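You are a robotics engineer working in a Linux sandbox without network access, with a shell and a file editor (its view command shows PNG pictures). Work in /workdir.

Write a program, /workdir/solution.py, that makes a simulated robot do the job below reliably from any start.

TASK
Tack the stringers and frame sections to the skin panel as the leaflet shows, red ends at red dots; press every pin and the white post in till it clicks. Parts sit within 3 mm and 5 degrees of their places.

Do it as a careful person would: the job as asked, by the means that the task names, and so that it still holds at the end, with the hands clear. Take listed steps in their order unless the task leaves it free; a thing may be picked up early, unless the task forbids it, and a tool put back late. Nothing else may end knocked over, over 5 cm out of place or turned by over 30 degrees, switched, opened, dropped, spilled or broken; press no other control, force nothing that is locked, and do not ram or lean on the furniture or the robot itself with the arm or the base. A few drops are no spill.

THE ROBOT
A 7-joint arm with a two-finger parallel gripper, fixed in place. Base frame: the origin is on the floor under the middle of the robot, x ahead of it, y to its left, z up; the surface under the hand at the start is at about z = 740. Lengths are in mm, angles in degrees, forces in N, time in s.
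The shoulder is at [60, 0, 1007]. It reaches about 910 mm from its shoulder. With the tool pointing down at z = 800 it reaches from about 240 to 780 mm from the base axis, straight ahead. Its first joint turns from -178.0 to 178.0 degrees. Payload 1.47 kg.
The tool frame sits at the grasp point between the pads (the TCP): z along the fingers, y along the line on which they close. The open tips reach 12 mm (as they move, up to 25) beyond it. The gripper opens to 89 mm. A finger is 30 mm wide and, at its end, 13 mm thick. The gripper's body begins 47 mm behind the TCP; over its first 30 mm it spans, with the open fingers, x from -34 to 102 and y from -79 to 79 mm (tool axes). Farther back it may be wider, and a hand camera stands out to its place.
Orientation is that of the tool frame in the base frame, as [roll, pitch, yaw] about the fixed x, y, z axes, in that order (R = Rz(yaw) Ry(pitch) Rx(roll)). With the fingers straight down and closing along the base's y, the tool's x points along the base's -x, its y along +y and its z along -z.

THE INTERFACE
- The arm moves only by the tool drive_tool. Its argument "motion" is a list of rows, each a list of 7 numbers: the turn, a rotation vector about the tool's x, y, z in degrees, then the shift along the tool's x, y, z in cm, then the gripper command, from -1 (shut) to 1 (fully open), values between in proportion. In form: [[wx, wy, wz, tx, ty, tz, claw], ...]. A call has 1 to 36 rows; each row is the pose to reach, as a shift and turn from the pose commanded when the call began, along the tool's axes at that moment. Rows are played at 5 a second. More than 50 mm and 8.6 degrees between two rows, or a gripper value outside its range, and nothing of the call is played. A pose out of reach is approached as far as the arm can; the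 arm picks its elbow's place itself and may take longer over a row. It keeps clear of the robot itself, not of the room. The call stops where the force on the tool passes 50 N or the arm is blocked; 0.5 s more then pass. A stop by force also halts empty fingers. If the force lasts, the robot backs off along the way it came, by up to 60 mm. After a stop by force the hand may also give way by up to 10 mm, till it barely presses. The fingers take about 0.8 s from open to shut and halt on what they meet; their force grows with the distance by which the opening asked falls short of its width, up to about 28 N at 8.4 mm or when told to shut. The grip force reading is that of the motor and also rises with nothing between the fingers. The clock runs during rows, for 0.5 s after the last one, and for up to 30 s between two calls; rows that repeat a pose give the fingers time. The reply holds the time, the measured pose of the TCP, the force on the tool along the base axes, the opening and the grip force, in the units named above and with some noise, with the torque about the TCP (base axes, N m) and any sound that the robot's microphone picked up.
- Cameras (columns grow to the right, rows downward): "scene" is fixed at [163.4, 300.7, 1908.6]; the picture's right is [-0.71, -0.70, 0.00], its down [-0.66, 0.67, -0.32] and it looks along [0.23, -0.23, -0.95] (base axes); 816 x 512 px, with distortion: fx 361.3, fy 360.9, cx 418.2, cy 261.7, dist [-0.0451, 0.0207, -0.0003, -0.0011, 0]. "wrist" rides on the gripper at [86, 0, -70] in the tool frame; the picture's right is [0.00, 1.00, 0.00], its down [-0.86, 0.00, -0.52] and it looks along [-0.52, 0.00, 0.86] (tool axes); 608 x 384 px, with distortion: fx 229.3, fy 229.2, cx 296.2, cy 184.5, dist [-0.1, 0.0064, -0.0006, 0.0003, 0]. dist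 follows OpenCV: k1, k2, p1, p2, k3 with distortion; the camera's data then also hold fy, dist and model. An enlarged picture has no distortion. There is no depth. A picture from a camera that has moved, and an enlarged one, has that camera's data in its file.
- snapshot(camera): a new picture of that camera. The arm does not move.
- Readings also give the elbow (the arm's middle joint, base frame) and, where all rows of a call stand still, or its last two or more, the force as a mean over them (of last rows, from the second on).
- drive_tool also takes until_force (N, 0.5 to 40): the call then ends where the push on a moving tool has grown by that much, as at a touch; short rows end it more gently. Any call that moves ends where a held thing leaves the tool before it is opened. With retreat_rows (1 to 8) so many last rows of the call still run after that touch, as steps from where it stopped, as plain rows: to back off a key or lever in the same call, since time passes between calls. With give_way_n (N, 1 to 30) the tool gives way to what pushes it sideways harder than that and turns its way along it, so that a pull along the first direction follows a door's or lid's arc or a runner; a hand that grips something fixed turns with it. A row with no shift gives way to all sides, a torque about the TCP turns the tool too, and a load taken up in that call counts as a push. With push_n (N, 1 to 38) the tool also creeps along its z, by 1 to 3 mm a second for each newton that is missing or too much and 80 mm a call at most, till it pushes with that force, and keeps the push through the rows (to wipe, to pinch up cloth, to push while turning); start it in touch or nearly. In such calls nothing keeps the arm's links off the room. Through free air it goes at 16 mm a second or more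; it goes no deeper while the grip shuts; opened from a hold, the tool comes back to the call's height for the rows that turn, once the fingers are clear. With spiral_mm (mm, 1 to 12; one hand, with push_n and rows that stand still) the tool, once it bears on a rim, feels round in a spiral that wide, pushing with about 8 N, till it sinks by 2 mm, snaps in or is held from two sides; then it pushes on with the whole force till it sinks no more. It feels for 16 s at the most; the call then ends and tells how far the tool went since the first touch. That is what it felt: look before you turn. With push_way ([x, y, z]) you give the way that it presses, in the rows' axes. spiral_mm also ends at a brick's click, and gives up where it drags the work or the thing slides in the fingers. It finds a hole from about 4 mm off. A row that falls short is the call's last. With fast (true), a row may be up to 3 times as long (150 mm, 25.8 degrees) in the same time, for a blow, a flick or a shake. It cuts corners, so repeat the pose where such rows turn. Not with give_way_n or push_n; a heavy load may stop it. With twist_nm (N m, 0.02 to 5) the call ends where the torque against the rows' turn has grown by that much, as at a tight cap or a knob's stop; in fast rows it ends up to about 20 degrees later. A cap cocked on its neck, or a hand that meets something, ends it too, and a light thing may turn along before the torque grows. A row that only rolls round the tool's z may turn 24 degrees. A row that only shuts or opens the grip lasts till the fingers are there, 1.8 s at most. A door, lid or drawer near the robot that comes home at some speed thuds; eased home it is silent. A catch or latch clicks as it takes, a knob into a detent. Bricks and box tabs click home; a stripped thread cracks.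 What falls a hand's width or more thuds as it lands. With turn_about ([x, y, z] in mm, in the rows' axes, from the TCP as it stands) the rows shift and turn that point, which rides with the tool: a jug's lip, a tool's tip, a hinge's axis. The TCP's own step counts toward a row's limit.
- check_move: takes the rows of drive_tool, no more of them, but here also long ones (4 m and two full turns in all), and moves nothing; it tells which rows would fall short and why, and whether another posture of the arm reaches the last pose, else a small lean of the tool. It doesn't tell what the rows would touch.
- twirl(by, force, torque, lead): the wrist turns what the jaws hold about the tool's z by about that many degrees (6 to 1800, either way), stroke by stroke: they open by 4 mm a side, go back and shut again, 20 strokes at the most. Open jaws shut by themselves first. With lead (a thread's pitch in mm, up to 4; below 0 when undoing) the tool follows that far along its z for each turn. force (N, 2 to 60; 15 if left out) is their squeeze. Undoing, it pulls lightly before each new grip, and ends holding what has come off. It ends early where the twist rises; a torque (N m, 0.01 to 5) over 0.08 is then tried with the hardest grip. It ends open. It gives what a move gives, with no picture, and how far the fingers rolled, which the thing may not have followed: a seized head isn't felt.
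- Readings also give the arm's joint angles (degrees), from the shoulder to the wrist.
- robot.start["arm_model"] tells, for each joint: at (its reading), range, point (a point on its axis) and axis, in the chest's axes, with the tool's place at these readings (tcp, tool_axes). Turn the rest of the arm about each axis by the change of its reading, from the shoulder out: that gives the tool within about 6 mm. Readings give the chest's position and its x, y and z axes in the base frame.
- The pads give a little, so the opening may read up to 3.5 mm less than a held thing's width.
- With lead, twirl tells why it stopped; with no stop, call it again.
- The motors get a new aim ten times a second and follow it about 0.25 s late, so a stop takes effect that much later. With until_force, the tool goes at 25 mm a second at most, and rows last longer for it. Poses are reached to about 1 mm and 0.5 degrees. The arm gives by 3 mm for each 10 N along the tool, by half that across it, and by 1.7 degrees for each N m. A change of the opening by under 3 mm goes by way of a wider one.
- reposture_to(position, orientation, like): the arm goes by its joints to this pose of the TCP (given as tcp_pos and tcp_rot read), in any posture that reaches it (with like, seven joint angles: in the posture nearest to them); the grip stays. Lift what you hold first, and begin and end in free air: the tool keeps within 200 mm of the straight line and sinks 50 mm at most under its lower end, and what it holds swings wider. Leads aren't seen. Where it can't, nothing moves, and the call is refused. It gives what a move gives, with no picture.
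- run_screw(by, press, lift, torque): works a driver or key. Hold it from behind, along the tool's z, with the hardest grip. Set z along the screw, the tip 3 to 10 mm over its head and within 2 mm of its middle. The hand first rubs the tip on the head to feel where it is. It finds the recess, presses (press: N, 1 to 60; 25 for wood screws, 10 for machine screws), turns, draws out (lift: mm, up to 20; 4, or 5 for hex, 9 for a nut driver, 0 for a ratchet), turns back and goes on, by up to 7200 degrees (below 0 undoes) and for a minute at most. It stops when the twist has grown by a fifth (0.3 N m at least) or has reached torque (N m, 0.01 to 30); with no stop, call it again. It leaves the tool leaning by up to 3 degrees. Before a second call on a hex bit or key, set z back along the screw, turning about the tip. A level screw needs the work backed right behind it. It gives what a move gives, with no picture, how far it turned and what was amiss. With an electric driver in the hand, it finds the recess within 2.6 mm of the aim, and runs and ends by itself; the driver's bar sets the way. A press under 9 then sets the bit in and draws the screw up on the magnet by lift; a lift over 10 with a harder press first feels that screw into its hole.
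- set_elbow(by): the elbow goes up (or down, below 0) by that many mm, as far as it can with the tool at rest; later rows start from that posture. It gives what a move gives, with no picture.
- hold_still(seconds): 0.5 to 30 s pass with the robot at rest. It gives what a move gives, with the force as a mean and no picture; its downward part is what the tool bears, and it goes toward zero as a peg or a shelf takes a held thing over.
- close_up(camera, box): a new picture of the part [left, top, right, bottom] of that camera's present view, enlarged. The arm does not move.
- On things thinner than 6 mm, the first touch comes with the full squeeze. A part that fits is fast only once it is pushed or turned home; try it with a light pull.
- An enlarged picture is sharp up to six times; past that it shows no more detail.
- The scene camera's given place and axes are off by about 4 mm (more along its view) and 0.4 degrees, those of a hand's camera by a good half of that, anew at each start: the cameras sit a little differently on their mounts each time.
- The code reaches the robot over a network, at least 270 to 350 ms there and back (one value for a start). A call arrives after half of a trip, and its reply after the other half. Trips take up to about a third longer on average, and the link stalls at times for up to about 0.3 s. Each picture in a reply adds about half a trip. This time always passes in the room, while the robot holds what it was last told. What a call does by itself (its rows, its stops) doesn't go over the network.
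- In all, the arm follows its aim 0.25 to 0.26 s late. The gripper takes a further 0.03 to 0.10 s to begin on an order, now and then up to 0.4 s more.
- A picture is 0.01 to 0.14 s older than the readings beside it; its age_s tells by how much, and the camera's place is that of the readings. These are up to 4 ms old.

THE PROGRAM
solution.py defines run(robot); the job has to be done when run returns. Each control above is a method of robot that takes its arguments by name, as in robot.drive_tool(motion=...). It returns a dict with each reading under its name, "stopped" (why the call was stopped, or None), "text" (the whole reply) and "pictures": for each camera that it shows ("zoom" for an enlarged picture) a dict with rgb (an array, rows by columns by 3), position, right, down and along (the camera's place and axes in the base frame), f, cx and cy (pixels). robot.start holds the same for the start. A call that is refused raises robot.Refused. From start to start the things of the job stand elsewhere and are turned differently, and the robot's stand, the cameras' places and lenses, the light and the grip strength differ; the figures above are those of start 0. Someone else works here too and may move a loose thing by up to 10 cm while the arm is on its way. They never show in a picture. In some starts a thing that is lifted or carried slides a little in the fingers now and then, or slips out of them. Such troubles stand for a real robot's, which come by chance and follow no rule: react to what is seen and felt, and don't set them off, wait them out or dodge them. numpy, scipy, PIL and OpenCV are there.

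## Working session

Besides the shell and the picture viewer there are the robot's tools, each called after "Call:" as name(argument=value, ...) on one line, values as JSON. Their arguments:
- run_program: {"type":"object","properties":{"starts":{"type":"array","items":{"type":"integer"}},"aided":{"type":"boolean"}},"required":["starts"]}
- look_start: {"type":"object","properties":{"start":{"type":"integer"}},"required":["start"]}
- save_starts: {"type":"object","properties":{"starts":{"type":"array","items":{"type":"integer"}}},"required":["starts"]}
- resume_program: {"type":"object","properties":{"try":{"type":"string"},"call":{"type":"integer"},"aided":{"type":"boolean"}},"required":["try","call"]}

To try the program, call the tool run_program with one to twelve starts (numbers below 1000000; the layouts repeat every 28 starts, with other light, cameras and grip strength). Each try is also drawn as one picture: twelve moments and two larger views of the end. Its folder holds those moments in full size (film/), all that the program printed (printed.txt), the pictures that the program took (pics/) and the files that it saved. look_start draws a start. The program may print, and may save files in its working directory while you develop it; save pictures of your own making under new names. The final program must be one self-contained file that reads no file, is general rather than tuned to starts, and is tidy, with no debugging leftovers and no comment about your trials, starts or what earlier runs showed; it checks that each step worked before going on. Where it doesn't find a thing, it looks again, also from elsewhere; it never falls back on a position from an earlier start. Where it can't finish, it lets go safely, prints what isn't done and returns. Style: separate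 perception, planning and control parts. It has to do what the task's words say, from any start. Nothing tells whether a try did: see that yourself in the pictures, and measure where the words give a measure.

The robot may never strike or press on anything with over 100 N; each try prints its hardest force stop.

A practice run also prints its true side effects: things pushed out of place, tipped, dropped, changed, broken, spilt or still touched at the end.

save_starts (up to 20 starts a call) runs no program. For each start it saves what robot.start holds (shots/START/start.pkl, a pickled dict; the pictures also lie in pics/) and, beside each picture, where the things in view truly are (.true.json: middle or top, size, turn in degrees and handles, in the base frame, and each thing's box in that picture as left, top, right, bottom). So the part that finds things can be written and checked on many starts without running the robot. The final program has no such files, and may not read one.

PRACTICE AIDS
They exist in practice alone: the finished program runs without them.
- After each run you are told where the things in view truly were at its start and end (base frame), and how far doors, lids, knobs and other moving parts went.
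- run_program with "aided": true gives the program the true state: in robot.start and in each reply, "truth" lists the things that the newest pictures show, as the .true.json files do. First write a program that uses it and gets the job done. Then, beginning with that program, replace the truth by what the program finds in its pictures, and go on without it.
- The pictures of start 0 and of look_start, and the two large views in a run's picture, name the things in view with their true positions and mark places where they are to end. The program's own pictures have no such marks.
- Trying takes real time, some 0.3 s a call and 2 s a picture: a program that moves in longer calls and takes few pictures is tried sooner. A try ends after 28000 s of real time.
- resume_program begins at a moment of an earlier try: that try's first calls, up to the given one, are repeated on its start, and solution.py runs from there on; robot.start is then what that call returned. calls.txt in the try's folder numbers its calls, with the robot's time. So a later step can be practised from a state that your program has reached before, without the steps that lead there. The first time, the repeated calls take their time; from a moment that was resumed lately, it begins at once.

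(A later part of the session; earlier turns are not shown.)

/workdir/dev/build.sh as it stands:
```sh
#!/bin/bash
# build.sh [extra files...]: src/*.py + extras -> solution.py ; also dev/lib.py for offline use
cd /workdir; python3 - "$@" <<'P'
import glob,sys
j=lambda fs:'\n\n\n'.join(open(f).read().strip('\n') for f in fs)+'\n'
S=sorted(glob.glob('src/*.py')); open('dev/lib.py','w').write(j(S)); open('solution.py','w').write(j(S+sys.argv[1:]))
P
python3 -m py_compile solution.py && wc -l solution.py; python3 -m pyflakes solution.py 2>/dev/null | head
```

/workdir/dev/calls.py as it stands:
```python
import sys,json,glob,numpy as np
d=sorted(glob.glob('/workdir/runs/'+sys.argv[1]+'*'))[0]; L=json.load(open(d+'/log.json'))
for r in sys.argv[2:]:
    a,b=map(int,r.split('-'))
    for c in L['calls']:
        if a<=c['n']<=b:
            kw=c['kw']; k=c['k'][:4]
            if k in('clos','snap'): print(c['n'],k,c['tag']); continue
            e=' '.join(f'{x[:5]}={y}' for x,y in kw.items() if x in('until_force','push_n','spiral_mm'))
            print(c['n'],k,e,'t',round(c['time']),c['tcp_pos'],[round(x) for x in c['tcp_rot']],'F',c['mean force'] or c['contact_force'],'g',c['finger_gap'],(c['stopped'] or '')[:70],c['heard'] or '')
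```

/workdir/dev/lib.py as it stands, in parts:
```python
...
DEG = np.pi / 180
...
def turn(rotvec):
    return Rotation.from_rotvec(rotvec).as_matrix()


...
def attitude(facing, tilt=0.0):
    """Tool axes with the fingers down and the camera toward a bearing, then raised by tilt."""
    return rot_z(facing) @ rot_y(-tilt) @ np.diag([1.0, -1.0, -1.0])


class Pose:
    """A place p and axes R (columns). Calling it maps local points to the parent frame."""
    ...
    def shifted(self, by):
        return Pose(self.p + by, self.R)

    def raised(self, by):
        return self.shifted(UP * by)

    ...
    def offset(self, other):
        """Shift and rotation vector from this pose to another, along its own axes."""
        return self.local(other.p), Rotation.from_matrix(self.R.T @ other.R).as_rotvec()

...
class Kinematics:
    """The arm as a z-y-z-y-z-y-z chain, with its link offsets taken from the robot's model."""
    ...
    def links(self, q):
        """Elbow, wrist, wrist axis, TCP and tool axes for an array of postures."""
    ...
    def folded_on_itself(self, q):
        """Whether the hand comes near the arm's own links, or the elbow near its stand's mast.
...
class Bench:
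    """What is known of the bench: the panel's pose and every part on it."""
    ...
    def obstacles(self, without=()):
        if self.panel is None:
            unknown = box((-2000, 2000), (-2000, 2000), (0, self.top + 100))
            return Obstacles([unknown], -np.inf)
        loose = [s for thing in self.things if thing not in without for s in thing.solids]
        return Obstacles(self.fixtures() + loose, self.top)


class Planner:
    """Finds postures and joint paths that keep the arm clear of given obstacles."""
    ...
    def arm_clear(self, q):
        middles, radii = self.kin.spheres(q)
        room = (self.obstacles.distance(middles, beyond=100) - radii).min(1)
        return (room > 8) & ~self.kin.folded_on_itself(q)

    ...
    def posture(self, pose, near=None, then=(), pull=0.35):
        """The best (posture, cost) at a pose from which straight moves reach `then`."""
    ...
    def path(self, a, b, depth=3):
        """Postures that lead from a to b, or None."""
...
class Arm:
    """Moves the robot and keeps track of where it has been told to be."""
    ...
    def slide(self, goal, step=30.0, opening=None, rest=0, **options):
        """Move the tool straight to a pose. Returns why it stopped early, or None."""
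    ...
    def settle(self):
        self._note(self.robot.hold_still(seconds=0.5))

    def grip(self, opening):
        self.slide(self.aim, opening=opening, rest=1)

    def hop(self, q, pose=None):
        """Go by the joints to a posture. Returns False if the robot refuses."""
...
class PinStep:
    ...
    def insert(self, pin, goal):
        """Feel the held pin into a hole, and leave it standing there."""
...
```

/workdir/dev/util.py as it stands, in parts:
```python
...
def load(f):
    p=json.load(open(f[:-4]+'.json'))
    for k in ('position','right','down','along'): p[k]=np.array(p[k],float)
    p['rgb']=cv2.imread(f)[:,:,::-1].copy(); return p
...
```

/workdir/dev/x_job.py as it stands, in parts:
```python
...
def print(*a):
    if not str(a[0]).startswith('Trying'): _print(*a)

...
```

```bash
cd /workdir && cat > /tmp/a.py <<'P'
import sys; sys.path.insert(0,'dev')
from lib import *; from util import *
for s in (0,1,2,3,4,5,6,7,8,9,10,11,12,13):
    st=pickle.load(open(f'shots/{s}/start.pkl','rb')); kin=Kinematics(st); q=np.radians(st['joint angles'])
    pl=Planner(kin,Bench().obstacles())
    print(s,st['joint angles'],st['elbow'],st['tcp_pos'],kin.folded_on_itself(q[None]),pl.arm_clear(q[None]))
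for r in ('046_start6','046_start3'):
    L=json.load(open(f'runs/{r}/log.json'))
    for x in L['refused']: print(r,x['n'],x['q'],np.round(x['kw']['like']),np.round(x['kw']['position']),x['why'][:150], kin.links(np.radians([x['kw']['like']]))[0].round())
P
python3 /tmp/a.py; python3 dev/calls.py 046_start11 262-267 | cut -c1-150; python3 dev/calls.py 046_start3 376-380 684-688 752-757| cut -c1-150;  python3 dev/calls.py 046_start1 1020-1027| cut -c1-150
```

```text
0 [-54.4, -11.7, 0.2, 113.9, 0.0, 77.8, 125.8] [53.9, 8.6, 1305.2] [304.9, -340.1, 1061.1] [False] [ True]
1 [30.9, -2.4, 0.2, 110.2, 0.0, 72.1, -148.9] [95.7, 22.0, 1300.6] [459.0, 240.7, 1023.8] [False] [ True]
2 [-36.2, 1.4, -3.1, 104.4, 0.1, 74.2, 140.6] [106.3, -35.2, 1298.8] [436.0, -308.6, 1033.0] [False] [ True]
3 [90.1, -39.5, -58.3, 112.6, -32.8, 90.6, -141.6] [107.0, -165.2, 1250.8] [458.8, 61.1, 1072.9] [False] [ True]
4 [-54.8, -20.8, 0.2, 119.3, 0.1, 81.5, 125.4] [29.5, 46.2, 1300.3] [275.5, -302.5, 1078.7] [False] [ True]
5 [-101.4, -43.2, 61.1, 117.0, 36.9, 87.9, 129.9] [140.5, 171.3, 1240.2] [446.3, -123.4, 1040.5] [False] [ True]
6 [35.7, 2.0, 4.4, 108.6, -0.2, 69.3, -139.8] [112.6, 40.8, 1299.1] [432.2, 313.5, 1002.5] [False] [ True]
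7 [-41.7, -7.1, -0.2, 119.4, 0.0, 67.7, 138.2] [71.8, -11.2, 1304.2] [386.3, -292.7, 999.3] [False] [ True]
8 [70.2, -49.8, -39.4, 123.1, -29.3, 98.1, -142.3] [26.6, -198.8, 1229.2] [368.7, 20.9, 1095.5] [ True] [False]
9 [81.7, -48.2, -55.1, 129.0, -37.8, 84.9, -138.0] [74.0, -200.7, 1223.2] [419.8, 44.9, 1008.8] [False] [ True]
10 [52.2, -20.6, -42.0, 121.1, -14.1, 74.9, -164.2] [45.7, -76.0, 1297.0] [462.1, 24.0, 1031.8] [False] [ True]
11 [-40.2, -13.1, 4.8, 117.0, 1.1, 76.1, 144.2] [52.0, 11.0, 1304.3] [398.4, -235.2, 1050.1] [False] [ True]
12 [73.2, -22.6, -42.2, 119.1, -15.3, 78.4, -143.5] [71.8, -84.8, 1293.4] [427.1, 153.6, 1050.3] [False] [ True]
13 [71.8, -48.7, -50.3, 117.5, -35.6, 96.9, -151.6] [35.8, -200.6, 1224.7] [417.5, -46.2, 1082.7] [ True] [False]
046_start6 366 [-26.3, -12.6, -53.3, 118.5, -10.7, 69.4, -99.9] [ -64.  -20.  -63.  125.  -24.   58. -124.] [-257. -333.  982.] it found no way there; nothing moved [[ -16.   50. 1291.]]
046_start6 368 [-44.3, -16.7, -58.8, 121.8, -17.7, 63.7, -111.7] [ -64.  -20.  -63.  125.  -24.   58. -124.] [-257. -333.  982.] it found no way there; nothing moved [[ -16.   50. 1291.]]
046_start3 235 [89.6, 9.0, -59.4, 143.9, 52.9, -6.6, 29.3] [ 35.  -7. -25. 155.  31.   0.  86.] [506.  54. 874.] it found no way there; nothing moved [[  81.  -12. 1304.]]
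262 driv  t 432 [735.9, 383.2, 786.4] [180, 23, -179] F [-0.16, -0.09, -0.13] g 25.8  
263 driv until=4 t 434 [736.3, 384.3, 768.8] [180, 23, -178] F [-0.5, -0.4, -0.3] g 25.8  
264 driv  t 436 [736.3, 384.3, 768.7] [180, 23, -178] F [-0.08, 0.05, 0.21] g 0.0  
265 driv  t 437 [736.3, 384.3, 768.8] [180, 23, -178] F [0.24, 0.16, -0.27] g 25.9  
266 driv  t 439 [735.4, 383.7, 786.8] [180, 23, -178] F [-0.8, 0.6, 0.0] g 25.9  
267 driv  t 440 [736.5, 384.2, 825.5] [180, 23, -178] F [0.3, -0.5, -0.1] g 25.9  
376 driv until=4 t 602 [666.3, 421.3, 771.8] [180, -37, 107] F [-0.16, 0.24, 0.18] g 26.0  
377 driv until=4 t 603 [666.2, 421.3, 771.7] [180, -37, 107] F [0.2, 0.3, -0.04] g 26.0  
378 driv until=4 t 604 [666.2, 421.3, 771.8] [180, -37, 107] F [-0.23, -0.28, 0.05] g 26.0  
379 driv  t 605 [666.3, 421.3, 771.8] [180, -37, 107] F [-0.18, -0.29, -0.36] g 26.0  
380 driv  t 606 [666.9, 420.7, 786.9] [180, -37, 107] F [0.3, 0.1, -1.0] g 26.0  
684 driv until=4 t 1108 [320.2, -258.3, 769.2] [180, -55, -122] F [0.14, -0.35, -0.09] g 25.9  
685 driv until=4 t 1109 [320.2, -258.3, 769.1] [180, -55, -122] F [-0.04, -0.06, 0.19] g 25.9  
686 driv until=4 t 1110 [320.2, -258.3, 769.1] [180, -55, -122] F [-0.07, 0.12, -0.05] g 25.9  
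687 driv  t 1112 [320.2, -258.3, 769.1] [180, -55, -122] F [-0.08, 0.04, 0.19] g 25.9  
688 driv  t 1113 [320.7, -257.1, 786.8] [180, -55, -122] F [0.7, 0.0, 0.6] g 25.9  
752 driv  t 1214 [294.8, -138.9, 769.1] [-180, 23, -108] F [-0.06, -0.02, 0.02] g 11.9  
753 hold  t 1215 [294.8, -138.9, 769.1] [-180, 23, -108] F [0.09, 0.01, 0.05] g 11.9  
754 clos hand
755 driv  t 1217 [295.3, -137.2, 825.8] [-180, 23, -108] F [0.3, -0.3, 0.6] g 11.9  
756 repo  t 1220 [502.3, -191.5, 825.2] [-180, 23, 9] F [-0.4, 0.3, 0.4] g 11.2  
757 hold  t 1221 [502.0, -191.8, 825.4] [-180, 23, 9] F [-0.14, 0.12, -0.08] g 0.0  
1020 clos 
1021 driv until=10 t 1682 [315.5, -303.0, 783.1] [180, 0, -71] F [-0.2, 0.6, 0.0] g 30.1  
1022 driv  t 1684 [315.5, -303.1, 783.5] [180, 0, -71] F [0.27, 0.04, -0.31] g 30.1  
1023 driv until=4 t 1685 [317.0, -303.8, 766.2] [180, 0, -71] F [-1.0, -0.4, 0.2] g 30.1  
1024 driv  t 1687 [316.9, -303.8, 766.2] [180, 0, -71] F [-0.09, -0.09, -0.11] g 0.1  
1025 driv  t 1689 [317.0, -303.9, 765.8] [180, 0, -71] F [-0.1, 0.06, 0.28] g 29.9  
1026 driv  t 1690 [316.6, -304.1, 782.9] [180, 0, -71] F [-0.8, 0.9, 0.1] g 29.9  
1027 driv  t 1691 [316.8, -304.4, 822.0] [180, 0, -71] F [0.2, -1.1, -0.2] g 29.9  
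```

```bash
cd /workdir && cat > dev/err.py <<'P'
import sys,re; sys.path.insert(0,'dev')
from lib import *; from util import *
def pose(c): return Pose(c['tcp_pos'],Rot.from_euler('xyz',c['tcp_rot'],degrees=True).as_matrix())
def track(d):
    L=json.load(open(d+'/log.json')); aim=None; out=[]
    for c in L['calls']:
        if c['tcp_pos'] is None or c['k']=='snapshot': continue
        m=pose(c); kw=c['kw']; mv=0
        if c['k']=='reposture_to': aim=Pose(kw['position'],Rot.from_euler('xyz',kw['orientation'],degrees=True).as_matrix()); mv=999
        elif c['k']=='drive_tool' and aim is not None:
            r=np.array(kw['motion'][1]); new=aim@Pose(r[3:6]*10,turn(r[:3]*DEG)); mv=new.p-aim.p; aim=new
        if c['stopped'] or 'push_n' in kw: aim=m; out.append(None); continue
        if aim is None: continue
        out.append(dict(c=c,err=m.p-aim.p,rot=np.degrees(np.linalg.norm(aim.offset(m)[1])),mv=mv,F=np.linalg.norm(c['contact_force'])))
    return out
if __name__=='__main__':
  for d in sorted(sum([glob.glob(f'runs/{r}*') for r in sys.argv[1:]],[])):
    T=track(d); A=[]; B=[]
    for i,t in enumerate(T[:-2]):
        if t and t['c']['kw'].get('until_force')==10 and np.ndim(t['mv']) and t['mv'][2]<-20 and T[i+1] and T[i+2]:
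            n=T[i+1]; tr=np.linalg.norm(n['mv'])<1e-3
            f=T[i+2] if tr else n
            if tr: B.append((np.linalg.norm(t['err']),np.linalg.norm(n['err'])))
            if f['F']<2.5 and f['c']['kw'].get('until_force')==4: A.append(np.r_[n['err'] if tr else t['err'],f['err'],f['rot']])
    if not A: continue
    A=np.array(A); B=np.array(B)
    print(d[5:],len(A),'rms entry',np.sqrt((A[:,:3]**2).mean(0)).round(2),'final',np.sqrt((A[:,3:6]**2).mean(0)).round(2),'mean z',A[:,5].mean().round(2),'max',abs(A[:,3:6]).max(0).round(1),'corr',np.corrcoef(A[:,:3].ravel(),A[:,3:6].ravel())[0,1].round(2),'rot',A[:,6].mean().round(2),'trim',B.mean(0).round(2))
P
python3 dev/err.py 044 046; cat > /tmp/a.py <<'P'
import json
for r,n,k in (('046_start11',267,'gold'),('046_start1',1027,'white'),('046_start3',757,'black')):
    L=json.load(open(f'runs/{r}/log.json'))
    p=[p for p in L['pics'] if p['tag']=='truth' and p['n']>n][0]; print(r,p['n'],[(t['centre'],t['yaw']) for t in p['truth'] if k in t['name'] and abs(t['centre'][2]-775)>1])
P
python3 /tmp/a.py; python3 dev/calls.py 046_start6 355-372 | cut -c1-120
```

```text
044_start1 16 rms entry [0.62 0.51 0.62] final [0.41 0.56 0.45] mean z -0.01 max [1.2 1.  0.9] corr 0.27 rot 0.2 trim [1.13 1.05]
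044_start2 27 rms entry [0.53 0.6  0.66] final [0.52 0.46 0.36] mean z -0.12 max [1.1 0.8 0.8] corr 0.25 rot 0.25 trim [1.17 1.07]
044_start4 26 rms entry [0.62 0.54 0.47] final [0.3  0.46 0.4 ] mean z -0.19 max [0.7 1.3 1.2] corr 0.29 rot 0.25 trim [1.   0.99]
044_start5 23 rms entry [0.52 0.57 0.41] final [0.42 0.45 0.42] mean z -0.03 max [1.1 1.  0.8] corr 0.18 rot 0.26 trim [1.04 0.93]
044_start6 1 rms entry [0.11 0.41 0.25] final [0.11 0.19 0.55] mean z 0.55 max [0.1 0.2 0.6] corr -0.44 rot 0.32 trim [0.43 0.5 ]
044_start7 22 rms entry [0.58 0.59 0.55] final [0.43 0.61 0.45] mean z 0.09 max [1.1 1.  1.3] corr 0.33 rot 0.25 trim [1.06 1.04]
044_start8 11 rms entry [0.84 1.25 0.96] final [0.85 0.62 0.68] mean z -0.57 max [1.8 1.4 1.2] corr 0.49 rot 0.24 trim [1.57 1.56]
044_start9 23 rms entry [0.59 0.52 0.61] final [0.38 0.56 0.49] mean z 0.04 max [0.7 1.2 1.2] corr 0.32 rot 0.23 trim [1.1  1.07]
046_start1 32 rms entry [0.58 0.61 0.53] final [0.41 0.56 0.58] mean z 0.0 max [1.  1.3 1.5] corr 0.11 rot 0.21 trim [1.14 1.09]
046_start10 27 rms entry [0.85 0.83 1.01] final [0.62 0.66 0.67] mean z -0.12 max [1.7 1.5 1.3] corr 0.12 rot 0.22 trim [1.55 1.55]
046_start11 24 rms entry [0.46 0.55 0.49] final [0.59 0.41 0.47] mean z -0.08 max [1.3 1.  0.8] corr 0.08 rot 0.21 trim [0.98 0.95]
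046_start12 22 rms entry [0.65 0.62 0.62] final [0.41 0.57 0.37] mean z -0.1 max [0.9 1.1 0.7] corr 0.23 rot 0.15 trim [1.2  1.15]
046_start3 25 rms entry [0.71 0.77 0.82] final [0.67 0.66 0.67] mean z 0.01 max [1.8 1.3 1.8] corr 0.21 rot 0.21 trim [1.33 1.33]
046_start6 25 rms entry [0.36 0.34 0.49] final [0.48 0.41 0.47] mean z 0.26 max [1.  1.1 0.9] corr 0.22 rot 0.21 trim [0.79 0.69]
046_start11 268 [([302.0, 207.0, 746.0], 1.0), ([328.0, 388.0, 746.0], 64.0), ([657.0, 395.0, 746.0], 39.0)]
046_start1 1028 []
046_start3 758 [([514.0, -193.0, 746.0], 112.0), ([305.0, -281.0, 746.0], 148.0)]
355 driv until=10 t 595 [47.8, 562.3, 787.4] [180, -23, 83] F [-0.2, -1.1, -0.3] g 26.1  
356 driv  t 596 [47.7, 562.1, 787.5] [180, -23, 83] F [0.1, 0.08, 0.13] g 26.1  
357 driv until=4 t 598 [47.5, 562.5, 769.7] [180, -23, 83] F [-0.3, 0.1, -0.3] g 26.1  
358 driv  t 600 [48.3, 562.0, 769.8] [180, -23, 83] F [-0.1, -0.07, 0.25] g 14.5  
359 hold  t 602 [48.4, 561.9, 769.8] [180, -23, 83] F [0.14, -0.05, 0.1] g 14.5  
360 clos hand
361 driv  t 604 [48.3, 562.1, 824.4] [180, -23, 83] F [0.0, 0.3, -0.3] g 14.5  
362 repo  t 606 [316.5, 292.7, 870.1] [165, -14, 71] F [0.4, 0.5, -0.6] g 14.5  
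363 repo  t 608 [583.0, 26.4, 913.8] [163, -2, 54] F [0.1, -0.1, 0.6] g 14.5  
364 repo  t 611 [346.3, -205.3, 959.2] [170, 5, 38] F [-0.4, 0.3, 0.3] g 14.5  
365 repo  t 613 [106.7, -435.9, 1004.2] [-180, 0, 25] F [0.2, 0.2, -0.4] g 14.5  
367 repo  t 616 [-87.4, -424.7, 994.3] [177, 4, 16] F [-0.3, -0.6, 0.5] g 14.5  
369 snap truth
370 repo  t 619 [216.3, -293.3, 951.9] [-178, 8, 66] F [-0.5, 0.3, -0.9] g 14.5  
371 repo  t 621 [520.6, -159.9, 909.7] [-172, 3, 117] F [0.1, -0.4, 0.5] g 14.5  
372 repo  t 623 [362.9, 160.4, 867.3] [-172, -9, 166] F [-0.1, -0.4, 0.5] g 14.5  
```

```bash
cd /workdir && cat > /tmp/a.py <<'P'
import sys; sys.path.insert(0,'dev')
from lib import *; from util import *
st=pickle.load(open(f'shots/0/start.pkl','rb')); kin=Kinematics(st); ok=[]; seen=set()
for d in sorted(glob.glob('runs/0[234]*')):
    try: L=json.load(open(d+'/log.json'))
    except: continue
    for x in L['refused']:
        if x['k']!='reposture_to': continue
        q=np.radians([x['kw']['like']]); e=kin.links(q)[0][0]; key=tuple((e/20).round())
        if key in seen: continue
        seen.add(key); print(d[5:],np.round(x['kw']['like']).astype(int),e.round(),np.round(x['kw']['position']),round(np.hypot(e[0]+100,abs(e[1])-260)),x['why'][:28])
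    ok+=[c['kw']['like'] for c in L.get('calls',[]) if c['k']=='reposture_to' and 'like' in c['kw']]
q=np.radians(ok); e=kin.links(q)[0]; r=np.hypot(e[:,0]+100,abs(e[:,1])-260); print(len(q),np.sort(r)[:30].round()); print(np.percentile(ok,[0,.3,2,50,98,99.7,100],axis=0).round())
P
python3 /tmp/a.py
cat > dev/x_e5.py <<'P'
def run(robot):
    arm=Arm(robot); rng=np.random.default_rng(0); E=[]
    for i in range(14):
        p=Pose([rng.uniform(330,650),rng.uniform(-300,300),950],attitude(rng.uniform(-1,1),rng.uniform(0,.8)))
        pl=Planner(arm.kin,Bench().obstacles()); q,c=pl.posture(p,arm.joints)
        if q is None or not arm.hop(q,p): continue
        arm.settle(); arm.slide(p.raised(-38),15,until_force=10); g=p.raised(-55); arm.slide(g,4,until_force=4); e=[arm.pose.p-g.p]
        for k in range(2):
            arm.slide(arm.aim.shifted(g.p-arm.pose.p),4,until_force=4); e.append(arm.pose.p-g.p)
        arm.grip(30); e.append(arm.pose.p-g.p); arm.grip(40)
        E.append(np.linalg.norm(e,axis=1))
    print(np.round(E,1).T)
P
dev/build.sh dev/x_e5.py
```

```text
020_start1 [  4   2  19 140 -60  26 -84] [ 117.   22. 1298.] [508. 161. 862.] 322 it found no way there; nothi
020_start1 [ 34 -14   0 157 -68  32 -68] [  43.  -11. 1304.] [407. 161. 862.] 287 it found no way there; nothi
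020_start3 [  13   -9   -2  153  -52   18 -102] [  66.   -0. 1305.] [474.  75. 863.] 308 it found no way there; nothi
020_start3 [-20 -10  12 154  85  18  74] [  64.   11. 1305.] [471. -58. 862.] 299 it found no way there; nothi
044_start4 [ -62  -43    0  152   18   56 -112] [ -16.  143. 1257.] [ 258. -265. 1008.] 144 it found no way there; nothi
044_start4 [-61 -56   0 162  18  52 -87] [ -44.  186. 1215.] [ 246. -241.  998.] 93 it found no way there; nothi
044_start4 [-58 -47  -1 156  16  52 -95] [ -35.  153. 1244.] [ 263. -257. 1007.] 125 it found no way there; nothi
044_start4 [-58 -64   0 168  16  51 -68] [ -66.  205. 1182.] [ 244. -224.  993.] 64 it found no way there; nothi
044_start4 [-57 -54  -1 160  15  51 -83] [ -53.  172. 1223.] [ 257. -242. 1004.] 100 it found no way there; nothi
044_start4 [-24 -70  15 165  10  77   7] [-170.  119. 1154.] [258. -37. 964.] 158 it found no way there; nothi
044_start4 [-59 -77  22 166  32  75 -36] [ -62.  246. 1122.] [ 271. -102.  971.] 40 it found no way there; nothi
044_start4 [-68 -78  24 167  37  74 -46] [ -25.  264. 1115.] [ 271. -125.  975.] 75 it found no way there; nothi
044_start5 [ -42  -50   23  168 -155  -29  120] [ -71.  146. 1231.] [278. -63. 885.] 118 it found no way there; nothi
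044_start5 [ -45  -48   21  167 -153  -31  108] [ -59.  145. 1239.] [277. -61. 882.] 123 it found no way there; nothi
044_start5 [ -44  -51   24  168 -154  -30  119] [ -67.  152. 1229.] [278. -63. 885.] 113 it found no way there; nothi
044_start5 [ -47  -49   24  167 -152  -31  107] [ -53.  151. 1237.] [278. -62. 882.] 118 it found no way there; nothi
046_start3 [ 35  -7 -25 155  31   0  86] [  81.  -12. 1304.] [506.  54. 874.] 307 it found no way there; nothi
046_start6 [ -64  -20  -63  125  -24   58 -124] [ -15.   50. 1291.] [-257. -333.  982.] 227 it found no way there; nothi
4344 [115. 115. 116. 116. 120. 120. 120. 129. 129. 132. 132. 135. 136. 136.
 136. 137. 140. 142. 143. 145. 145. 153. 155. 156. 157. 157. 157. 159.
 160. 161.]
[[-105.  -86.  -90.   35. -153.  -46. -159.]
 [ -80.  -60.  -48.   43. -139.  -33. -150.]
 [ -63.  -34.  -18.   54. -109.   18. -147.]
 [  16.   10.    0.  121.    0.   52.   14.]
 [  85.   57.   22.  161.   83.   93.  148.]
 [  98.   65.   48.  166.  119.  105.  150.]
 [ 104.   75.   90.  168.  144.  124.  168.]]
2859 solution.py
```

Call:
run_program(starts=[10], aided=true)

```text
start 10: the program ran to its end; ended at 196 s after 112 calls; force stops 0; side effects: none; picture: runs/047_start10/film.png
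truly, at the start (base frame, mm): stringer middle [251.0, 487.0, 751.0], turned 45.0 degrees; frame section middle [605.0, 168.0, 760.0], turned -45.0 degrees; stringer middle [205.0, 533.0, 751.0], turned 45.0 degrees; frame section middle [656.0, 117.0, 760.0], turned -45.0 degrees; gold tack pin middle [-53.0, 559.0, 746.0], turned -97.0 degrees; gold tack pin middle [316.0, 704.0, 746.0], turned 110.0 degrees; gold tack pin middle [46.0, 615.0, 746.0], turned -43.0 degrees; gold tack pin middle [54.0, 450.0, 746.0], turned -37.0 degrees; gold tack pin middle [306.0, 764.0, 746.0], turned -129.0 degrees; gold tack pin middle [174.0, 773.0, 746.0], turned 59.0 degrees; black tack pin middle [670.0, -106.0, 746.0], turned -105.0 degrees; black tack pin middle [474.0, 36.0, 746.0], turned 115.0 degrees; black tack pin middle [742.0, 248.0, 746.0], turned -99.0 degrees; black tack pin middle [469.0, -11.0, 746.0], turned 17.0 degrees; black tack pin middle [810.0, 299.0, 746.0], turned -145.0 degrees; black tack pin middle [654.0, 298.0, 746.0], turned -147.0 degrees
truly, at the end (base frame, mm): stringer middle [251.0, 487.0, 751.0], turned 45.0 degrees; frame section middle [605.0, 168.0, 760.0], turned -45.0 degrees; stringer middle [205.0, 533.0, 751.0], turned 45.0 degrees; frame section middle [656.0, 117.0, 760.0], turned -45.0 degrees; gold tack pin middle [-53.0, 559.0, 746.0], turned -97.0 degrees; gold tack pin middle [316.0, 704.0, 746.0], turned 110.0 degrees; gold tack pin middle [46.0, 615.0, 746.0], turned -43.0 degrees; gold tack pin middle [54.0, 450.0, 746.0], turned -37.0 degrees; gold tack pin middle [306.0, 764.0, 746.0], turned -129.0 degrees; gold tack pin middle [174.0, 773.0, 746.0], turned 59.0 degrees; black tack pin middle [670.0, -106.0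, 746.0], turned -105.0 degrees; black tack pin middle [474.0, 36.0, 746.0], turned 115.0 degrees; black tack pin middle [742.0, 248.0, 746.0], turned -99.0 degrees; black tack pin middle [469.0, -11.0, 746.0], turned 17.0 degrees; black tack pin middle [810.0, 299.0, 746.0], turned -145.0 degrees; black tack pin middle [654.0, 298.0, 746.0], turned -147.0 degrees
[[2.7 3.3 0.6 0.3 1.8 0.9 2.2 0.5 0.5 1.3 1.6 0.5 1.2 0.9]
 [1.3 0.5 1.2 0.4 0.7 1.5 1.  1.1 1.  0.6 0.5 0.2 1.1 1.2]
 [1.  0.5 0.9 1.1 1.4 1.3 2.2 0.7 0.3 0.7 1.4 0.3 1.6 1.3]
 [0.6 0.6 0.9 1.3 1.2 1.2 2.  0.7 1.  0.7 1.3 0.7 1.4 1. ]]
```

```bash
cd /workdir && head -c 600 runs/047_start10/calls.txt; echo; cat runs/*/log.json | grep -oE '"stopped": "[^"]*"' | sed -E 's/[0-9.]+/N/g' | sort | uniq -c | sort -rn | cut -c1-330; cat > /tmp/a.py <<'P'
import sys; sys.path.insert(0,'dev')
from err import *
for d in sorted(glob.glob('runs/04[46]*')):
    T=track(d)
    for i,t in enumerate(T[:-1]):
        if t and t['c']['k']=='drive_tool' and np.linalg.norm(t['err'])>2.5 and t['F']<3:
            n=T[i+1]; print(d[5:],t['c']['n'],t['err'].round(1),np.round(t['mv']),t['c']['kw'].get('until_force'),'->',n and (n['c']['k'][:4],n['err'].round(1).tolist()))
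P
python3 /tmp/a.py | head -40
```

```text
1 4.8 s reposture_to
2 6.2 s hold_still
3 8.6 s drive_tool
4 10.5 s drive_tool
5 11.6 s drive_tool
6 12.7 s drive_tool
7 14.5 s drive_tool
8 16.0 s drive_tool
9 17.8 s reposture_to
10 19.1 s hold_still
11 21.5 s drive_tool
12 23.4 s drive_tool
13 24.5 s drive_tool
14 25.6 s drive_tool
15 27.2 s drive_tool
16 28.6 s drive_tool
17 30.9 s reposture_to
18 32.3 s hold_still
19 34.7 s drive_tool
20 36.5 s drive_tool
21 37.6 s drive_tool
22 38.7 s drive_tool
23 40.2 s drive_tool
24 41.7 s drive_tool
25 44.1 s reposture_to
26 45.5 s hold_still
27 47.9 s drive_tool
28 49.8 s drive_tool
29 50.9 s drive_
    779 "stopped": "stopped in row N: the force on the tool changed by as much as was asked; the commanded pose now lies on the row's line, as far along as the tool got"
     13 "stopped": "stopped in row N: the held thing left the tool; the commanded pose is now the measured one"
     12 "stopped": "the held thing left the tool; the commanded pose is now the measured one"
      9 "stopped": "stopped in row N: it sank and bears again, or is held from two sides; the commanded pose is now the measured one"
      1 "stopped": "stopped in row N: the force on the tool passed its limit at N N (the readings are from after the stop); the commanded pose is now the measured one"
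044_start1 72 [-0.9  0.3  3.1] [0. 0. 0.] None -> ('driv', [-0.5, -0.1, -0.2])
044_start1 303 [-0.7 -1.  -2.2] [  0.   0. -39.] 10 -> ('driv', [0.1, -0.5, 0.5])
044_start2 100 [-0.5  0.7  3.2] [0. 0. 0.] None -> ('driv', [1.8, -0.1, 1.1])
044_start2 216 [ 1.2 -0.3  2.8] [  0.   0. -16.] 6 -> ('driv', [2.0, -0.7, 3.8])
044_start2 222 [ 2.  -0.7  3.8] [0. 0. 0.] None -> ('driv', [0.5, 0.4, 0.5])
044_start2 434 [ 0.2 -0.   3. ] [0. 0. 0.] None -> ('driv', [-1.5, -0.1, -0.3])
044_start2 462 [-0.9 -0.4  3.5] [0. 0. 0.] None -> ('driv', [1.3, -1.7, -0.6])
044_start2 498 [0.4 0.2 2.9] [0. 0. 0.] None -> ('driv', [-0.4, -0.3, 0.5])
044_start2 771 [ 0.3 -0.9  2.9] [0. 0. 0.] None -> ('driv', [-1.1, 0.2, -0.5])
044_start4 96 [-0.4  0.2  3.1] [0. 0. 0.] None -> ('driv', [-0.9, -1.0, 0.8])
044_start4 230 [-0.9 -2.2  0.9] [ 0.  0. 55.] None -> ('driv', [-0.9, -1.7, 0.7])
044_start4 485 [0.2 0.2 3. ] [0. 0. 0.] None -> ('driv', [-1.0, -0.5, 0.7])
044_start4 512 [ 0.  -0.   2.5] [0. 0. 0.] None -> ('driv', [0.1, -0.2, -0.8])
044_start4 550 [ 0.5 -0.3  2.5] [0. 0. 0.] None -> ('driv', [-1.2, -0.4, -0.1])
044_start4 626 [-2.4  1.1  0.9] [-0.  0. 55.] None -> ('repo', [0.4, 0.2, 0.4])
044_start4 847 [ 0.  -0.6  2.7] [0. 0. 0.] None -> ('driv', [-0.3, 0.7, -0.1])
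044_start5 75 [-0.5  0.8  3.7] [0. 0. 0.] None -> ('driv', [-0.1, 0.5, -0.3])
044_start5 103 [-0.2  0.4  2.6] [0. 0. 0.] None -> ('driv', [0.7, -1.0, 0.2])
044_start5 479 [-0.1 -0.5  3.3] [0. 0. 0.] None -> ('driv', [-0.8, 0.7, -0.6])
044_start5 508 [ 0.  -0.4  3.1] [0. 0. 0.] None -> ('driv', [0.2, -0.1, 0.1])
044_start5 545 [ 0.7 -0.3  2.6] [0. 0. 0.] None -> ('driv', [0.1, -1.0, -0.4])
044_start5 764 [ 0.7 -0.5  3. ] [0. 0. 0.] None -> ('driv', [-0.2, -0.9, -0.0])
044_start5 896 [ 0.  -0.1  2.7] [0. 0. 0.] 6 -> ('hold', [-0.1, -0.1, 2.7])
044_start7 88 [-0.5  0.5  4.2] [0. 0. 0.] None -> ('driv', [-1.0, -0.4, 0.9])
044_start7 467 [-0.1  0.1  3.5] [0. 0. 0.] None -> ('driv', [0.2, 0.6, 0.5])
044_start7 495 [0.8 0.2 3.3] [0. 0. 0.] None -> ('driv', [0.1, 1.4, 0.0])
044_start7 536 [0.7 0.  2.8] [0. 0. 0.] None -> ('driv', [-1.6, 0.2, -0.5])
044_start7 643 [-2.8 -0.9  0.5] [ 0.  0. 55.] None -> ('driv', [-2.5, -0.8, 0.4])
044_start7 644 [-2.5 -0.8  0.4] [0. 0. 0.] None -> ('repo', [0.3, 0.5, 0.4])
044_start8 64 [ 2.6 -0.3  0. ] [ 0.  0. 55.] None -> ('repo', [0.8, -0.1, -0.3])
044_start8 68 [ 1.4 -0.3  2.1] [0. 0. 0.] None -> None
044_start8 104 [-1.1 -1.7 -1.7] [  0.   0. -38.] 10 -> None
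044_start8 132 [ 2.  -0.5  1.6] [  0.   0. -38.] 10 -> None
044_start8 137 [-0.7  0.3  3.6] [0. 0. 0.] None -> ('driv', [-0.3, -0.7, -1.3])
044_start8 279 [ 0.4 -0.2  3.6] [0. 0. 0.] None -> ('driv', [-1.8, 0.6, 1.1])
044_start9 73 [-0.3  0.4  4.2] [0. 0. 0.] None -> ('driv', [-0.1, -0.2, -0.7])
044_start9 265 [-2.1  1.7  0.7] [ 0.  0. 55.] None -> ('driv', [-1.8, 1.6, 0.6])
044_start9 407 [ 0.4 -0.2  3.8] [0. 0. 0.] None -> ('driv', [0.1, -0.8, 1.7])
044_start9 434 [-0.2 -0.1  3.6] [0. 0. 0.] None -> ('driv', [0.5, 0.5, 0.1])
044_start9 512 [ 0.2 -0.3  2.8] [0. 0. 0.] None -> ('driv', [0.1, 0.1, 0.5])
```

```bash
cd /workdir && cat > dev/x_e5.py <<'P'
def run(robot):
    arm=Arm(robot); p=Pose([700,0,1000],attitude(0)); pl=Planner(arm.kin,Bench().obstacles()); q,c=pl.posture(p,arm.joints); arm.hop(q,p)
    r=robot.drive_tool(motion=[[0,0,0,2*k,0,0,1] for k in range(1,10)]); print({k:v for k,v in r.items() if k not in ('text','truth','joint angles','chest axes','chest position','elbow','ft_torque')}); print(r['text'][:400])
    r=robot.drive_tool(motion=[[0,0,0,-2*k,0,0,1] for k in range(1,10)]); print(r['tcp_pos'],r['tcp_rot'])
P
dev/build.sh dev/x_e5.py
```

```text
2851 solution.py
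```

Call:
run_program(starts=[1], aided=true)

```text
start 1: the program ran to its end; ended at 8 s after 3 calls; force stops 0; side effects: none; picture: runs/048_start1/film.png
truly, at the start (base frame, mm): stringer middle [486.0, 273.0, 751.0], turned 0.0 degrees; frame section middle [511.0, -203.0, 760.0], turned -90.0 degrees; stringer middle [486.0, 338.0, 751.0], turned 0.0 degrees; frame section middle [511.0, -275.0, 760.0], turned -90.0 degrees; gold tack pin middle [603.0, 447.0, 746.0], turned -161.0 degrees; gold tack pin middle [302.0, 229.0, 746.0], turned -29.0 degrees; gold tack pin middle [451.0, 513.0, 746.0], turned -52.0 degrees; gold tack pin middle [567.0, 515.0, 746.0], turned -81.0 degrees; gold tack pin middle [386.0, 445.0, 746.0], turned 94.0 degrees; gold tack pin middle [746.0, 377.0, 746.0], turned -67.0 degrees; black tack pin middle [567.0, -424.0, 746.0], turned 84.0 degrees; black tack pin middle [725.0, -393.0, 746.0], turned 39.0 degrees; black tack pin middle [365.0, -260.0, 746.0], turned 88.0 degrees; black tack pin middle [435.0, -445.0, 746.0], turned 62.0 degrees; black tack pin middle [729.0, -313.0, 746.0], turned 88.0 degrees; black tack pin middle [648.0, -160.0, 746.0], turned -154.0 degrees
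truly, at the end (base frame, mm): stringer middle [486.0, 273.0, 751.0], turned 0.0 degrees; frame section middle [511.0, -203.0, 760.0], turned -90.0 degrees; stringer middle [486.0, 338.0, 751.0], turned 0.0 degrees; frame section middle [511.0, -275.0, 760.0], turned -90.0 degrees; gold tack pin middle [603.0, 447.0, 746.0], turned -161.0 degrees; gold tack pin middle [302.0, 229.0, 746.0], turned -29.0 degrees; gold tack pin middle [451.0, 513.0, 746.0], turned -52.0 degrees; gold tack pin middle [567.0, 515.0, 746.0], turned -81.0 degrees; gold tack pin middle [386.0, 445.0, 746.0], turned 94.0 degrees; gold tack pin middle [746.0, 377.0, 746.0], turned -67.0 degrees; black tack pin middle [567.0, -424.0, 746.0], turned 84.0 degrees; black tack pin middle [725.0, -393.0, 746.0], turned 39.0 degrees; black tack pin middle [365.0, -260.0, 746.0], turned 88.0 degrees; black tack pin middle [435.0, -445.0, 746.0], turned 62.0 degrees; black tack pin middle [729.0, -313.0, 746.0], turned 88.0 degrees; black tack pin middle [648.0, -160.0, 746.0], turned -154.0 degrees
{'stopped': None, 'time': 5.3, 'tcp_pos': [738.8, -0.1, 999.7], 'tcp_rot': [179.9, 0.0, 0.3], 'contact_force': [-0.6, -0.1, -1.2], 'finger_gap': 88.9, 'finger_force': 0.1, 'out of reach, approached as far as the arm can': 'row 3 (row 3: the arm is stretched; short by 21.0 mm and 0.0 degrees)', "joints allow a turn about the tool's z of": [180.0, -180.0], 'pictures': {}}
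time: 5.3
tcp_pos: [738.8, -0.1, 999.7]
tcp_rot: [179.9, 0.0, 0.3]
contact_force: [-0.6, -0.1, -1.2]
ft_torque: [0.01, 0.01, 0.0]
finger_gap: 88.9
finger_force: 0.1
joint angles: [0.3, 56.8, -1.4, 25.5, 1.1, 97.7, -0.5]
elbow: [334.2, -0.6, 1122.4]
out of reach, approached as far as the arm can: row 3 (row 3: the arm is stretched; short by 21.0 mm and 0.0 degrees)
joints allow a turn about the too
[559.2, -0.1, 1000.7] [179.9, -0.1, 0.0]
```

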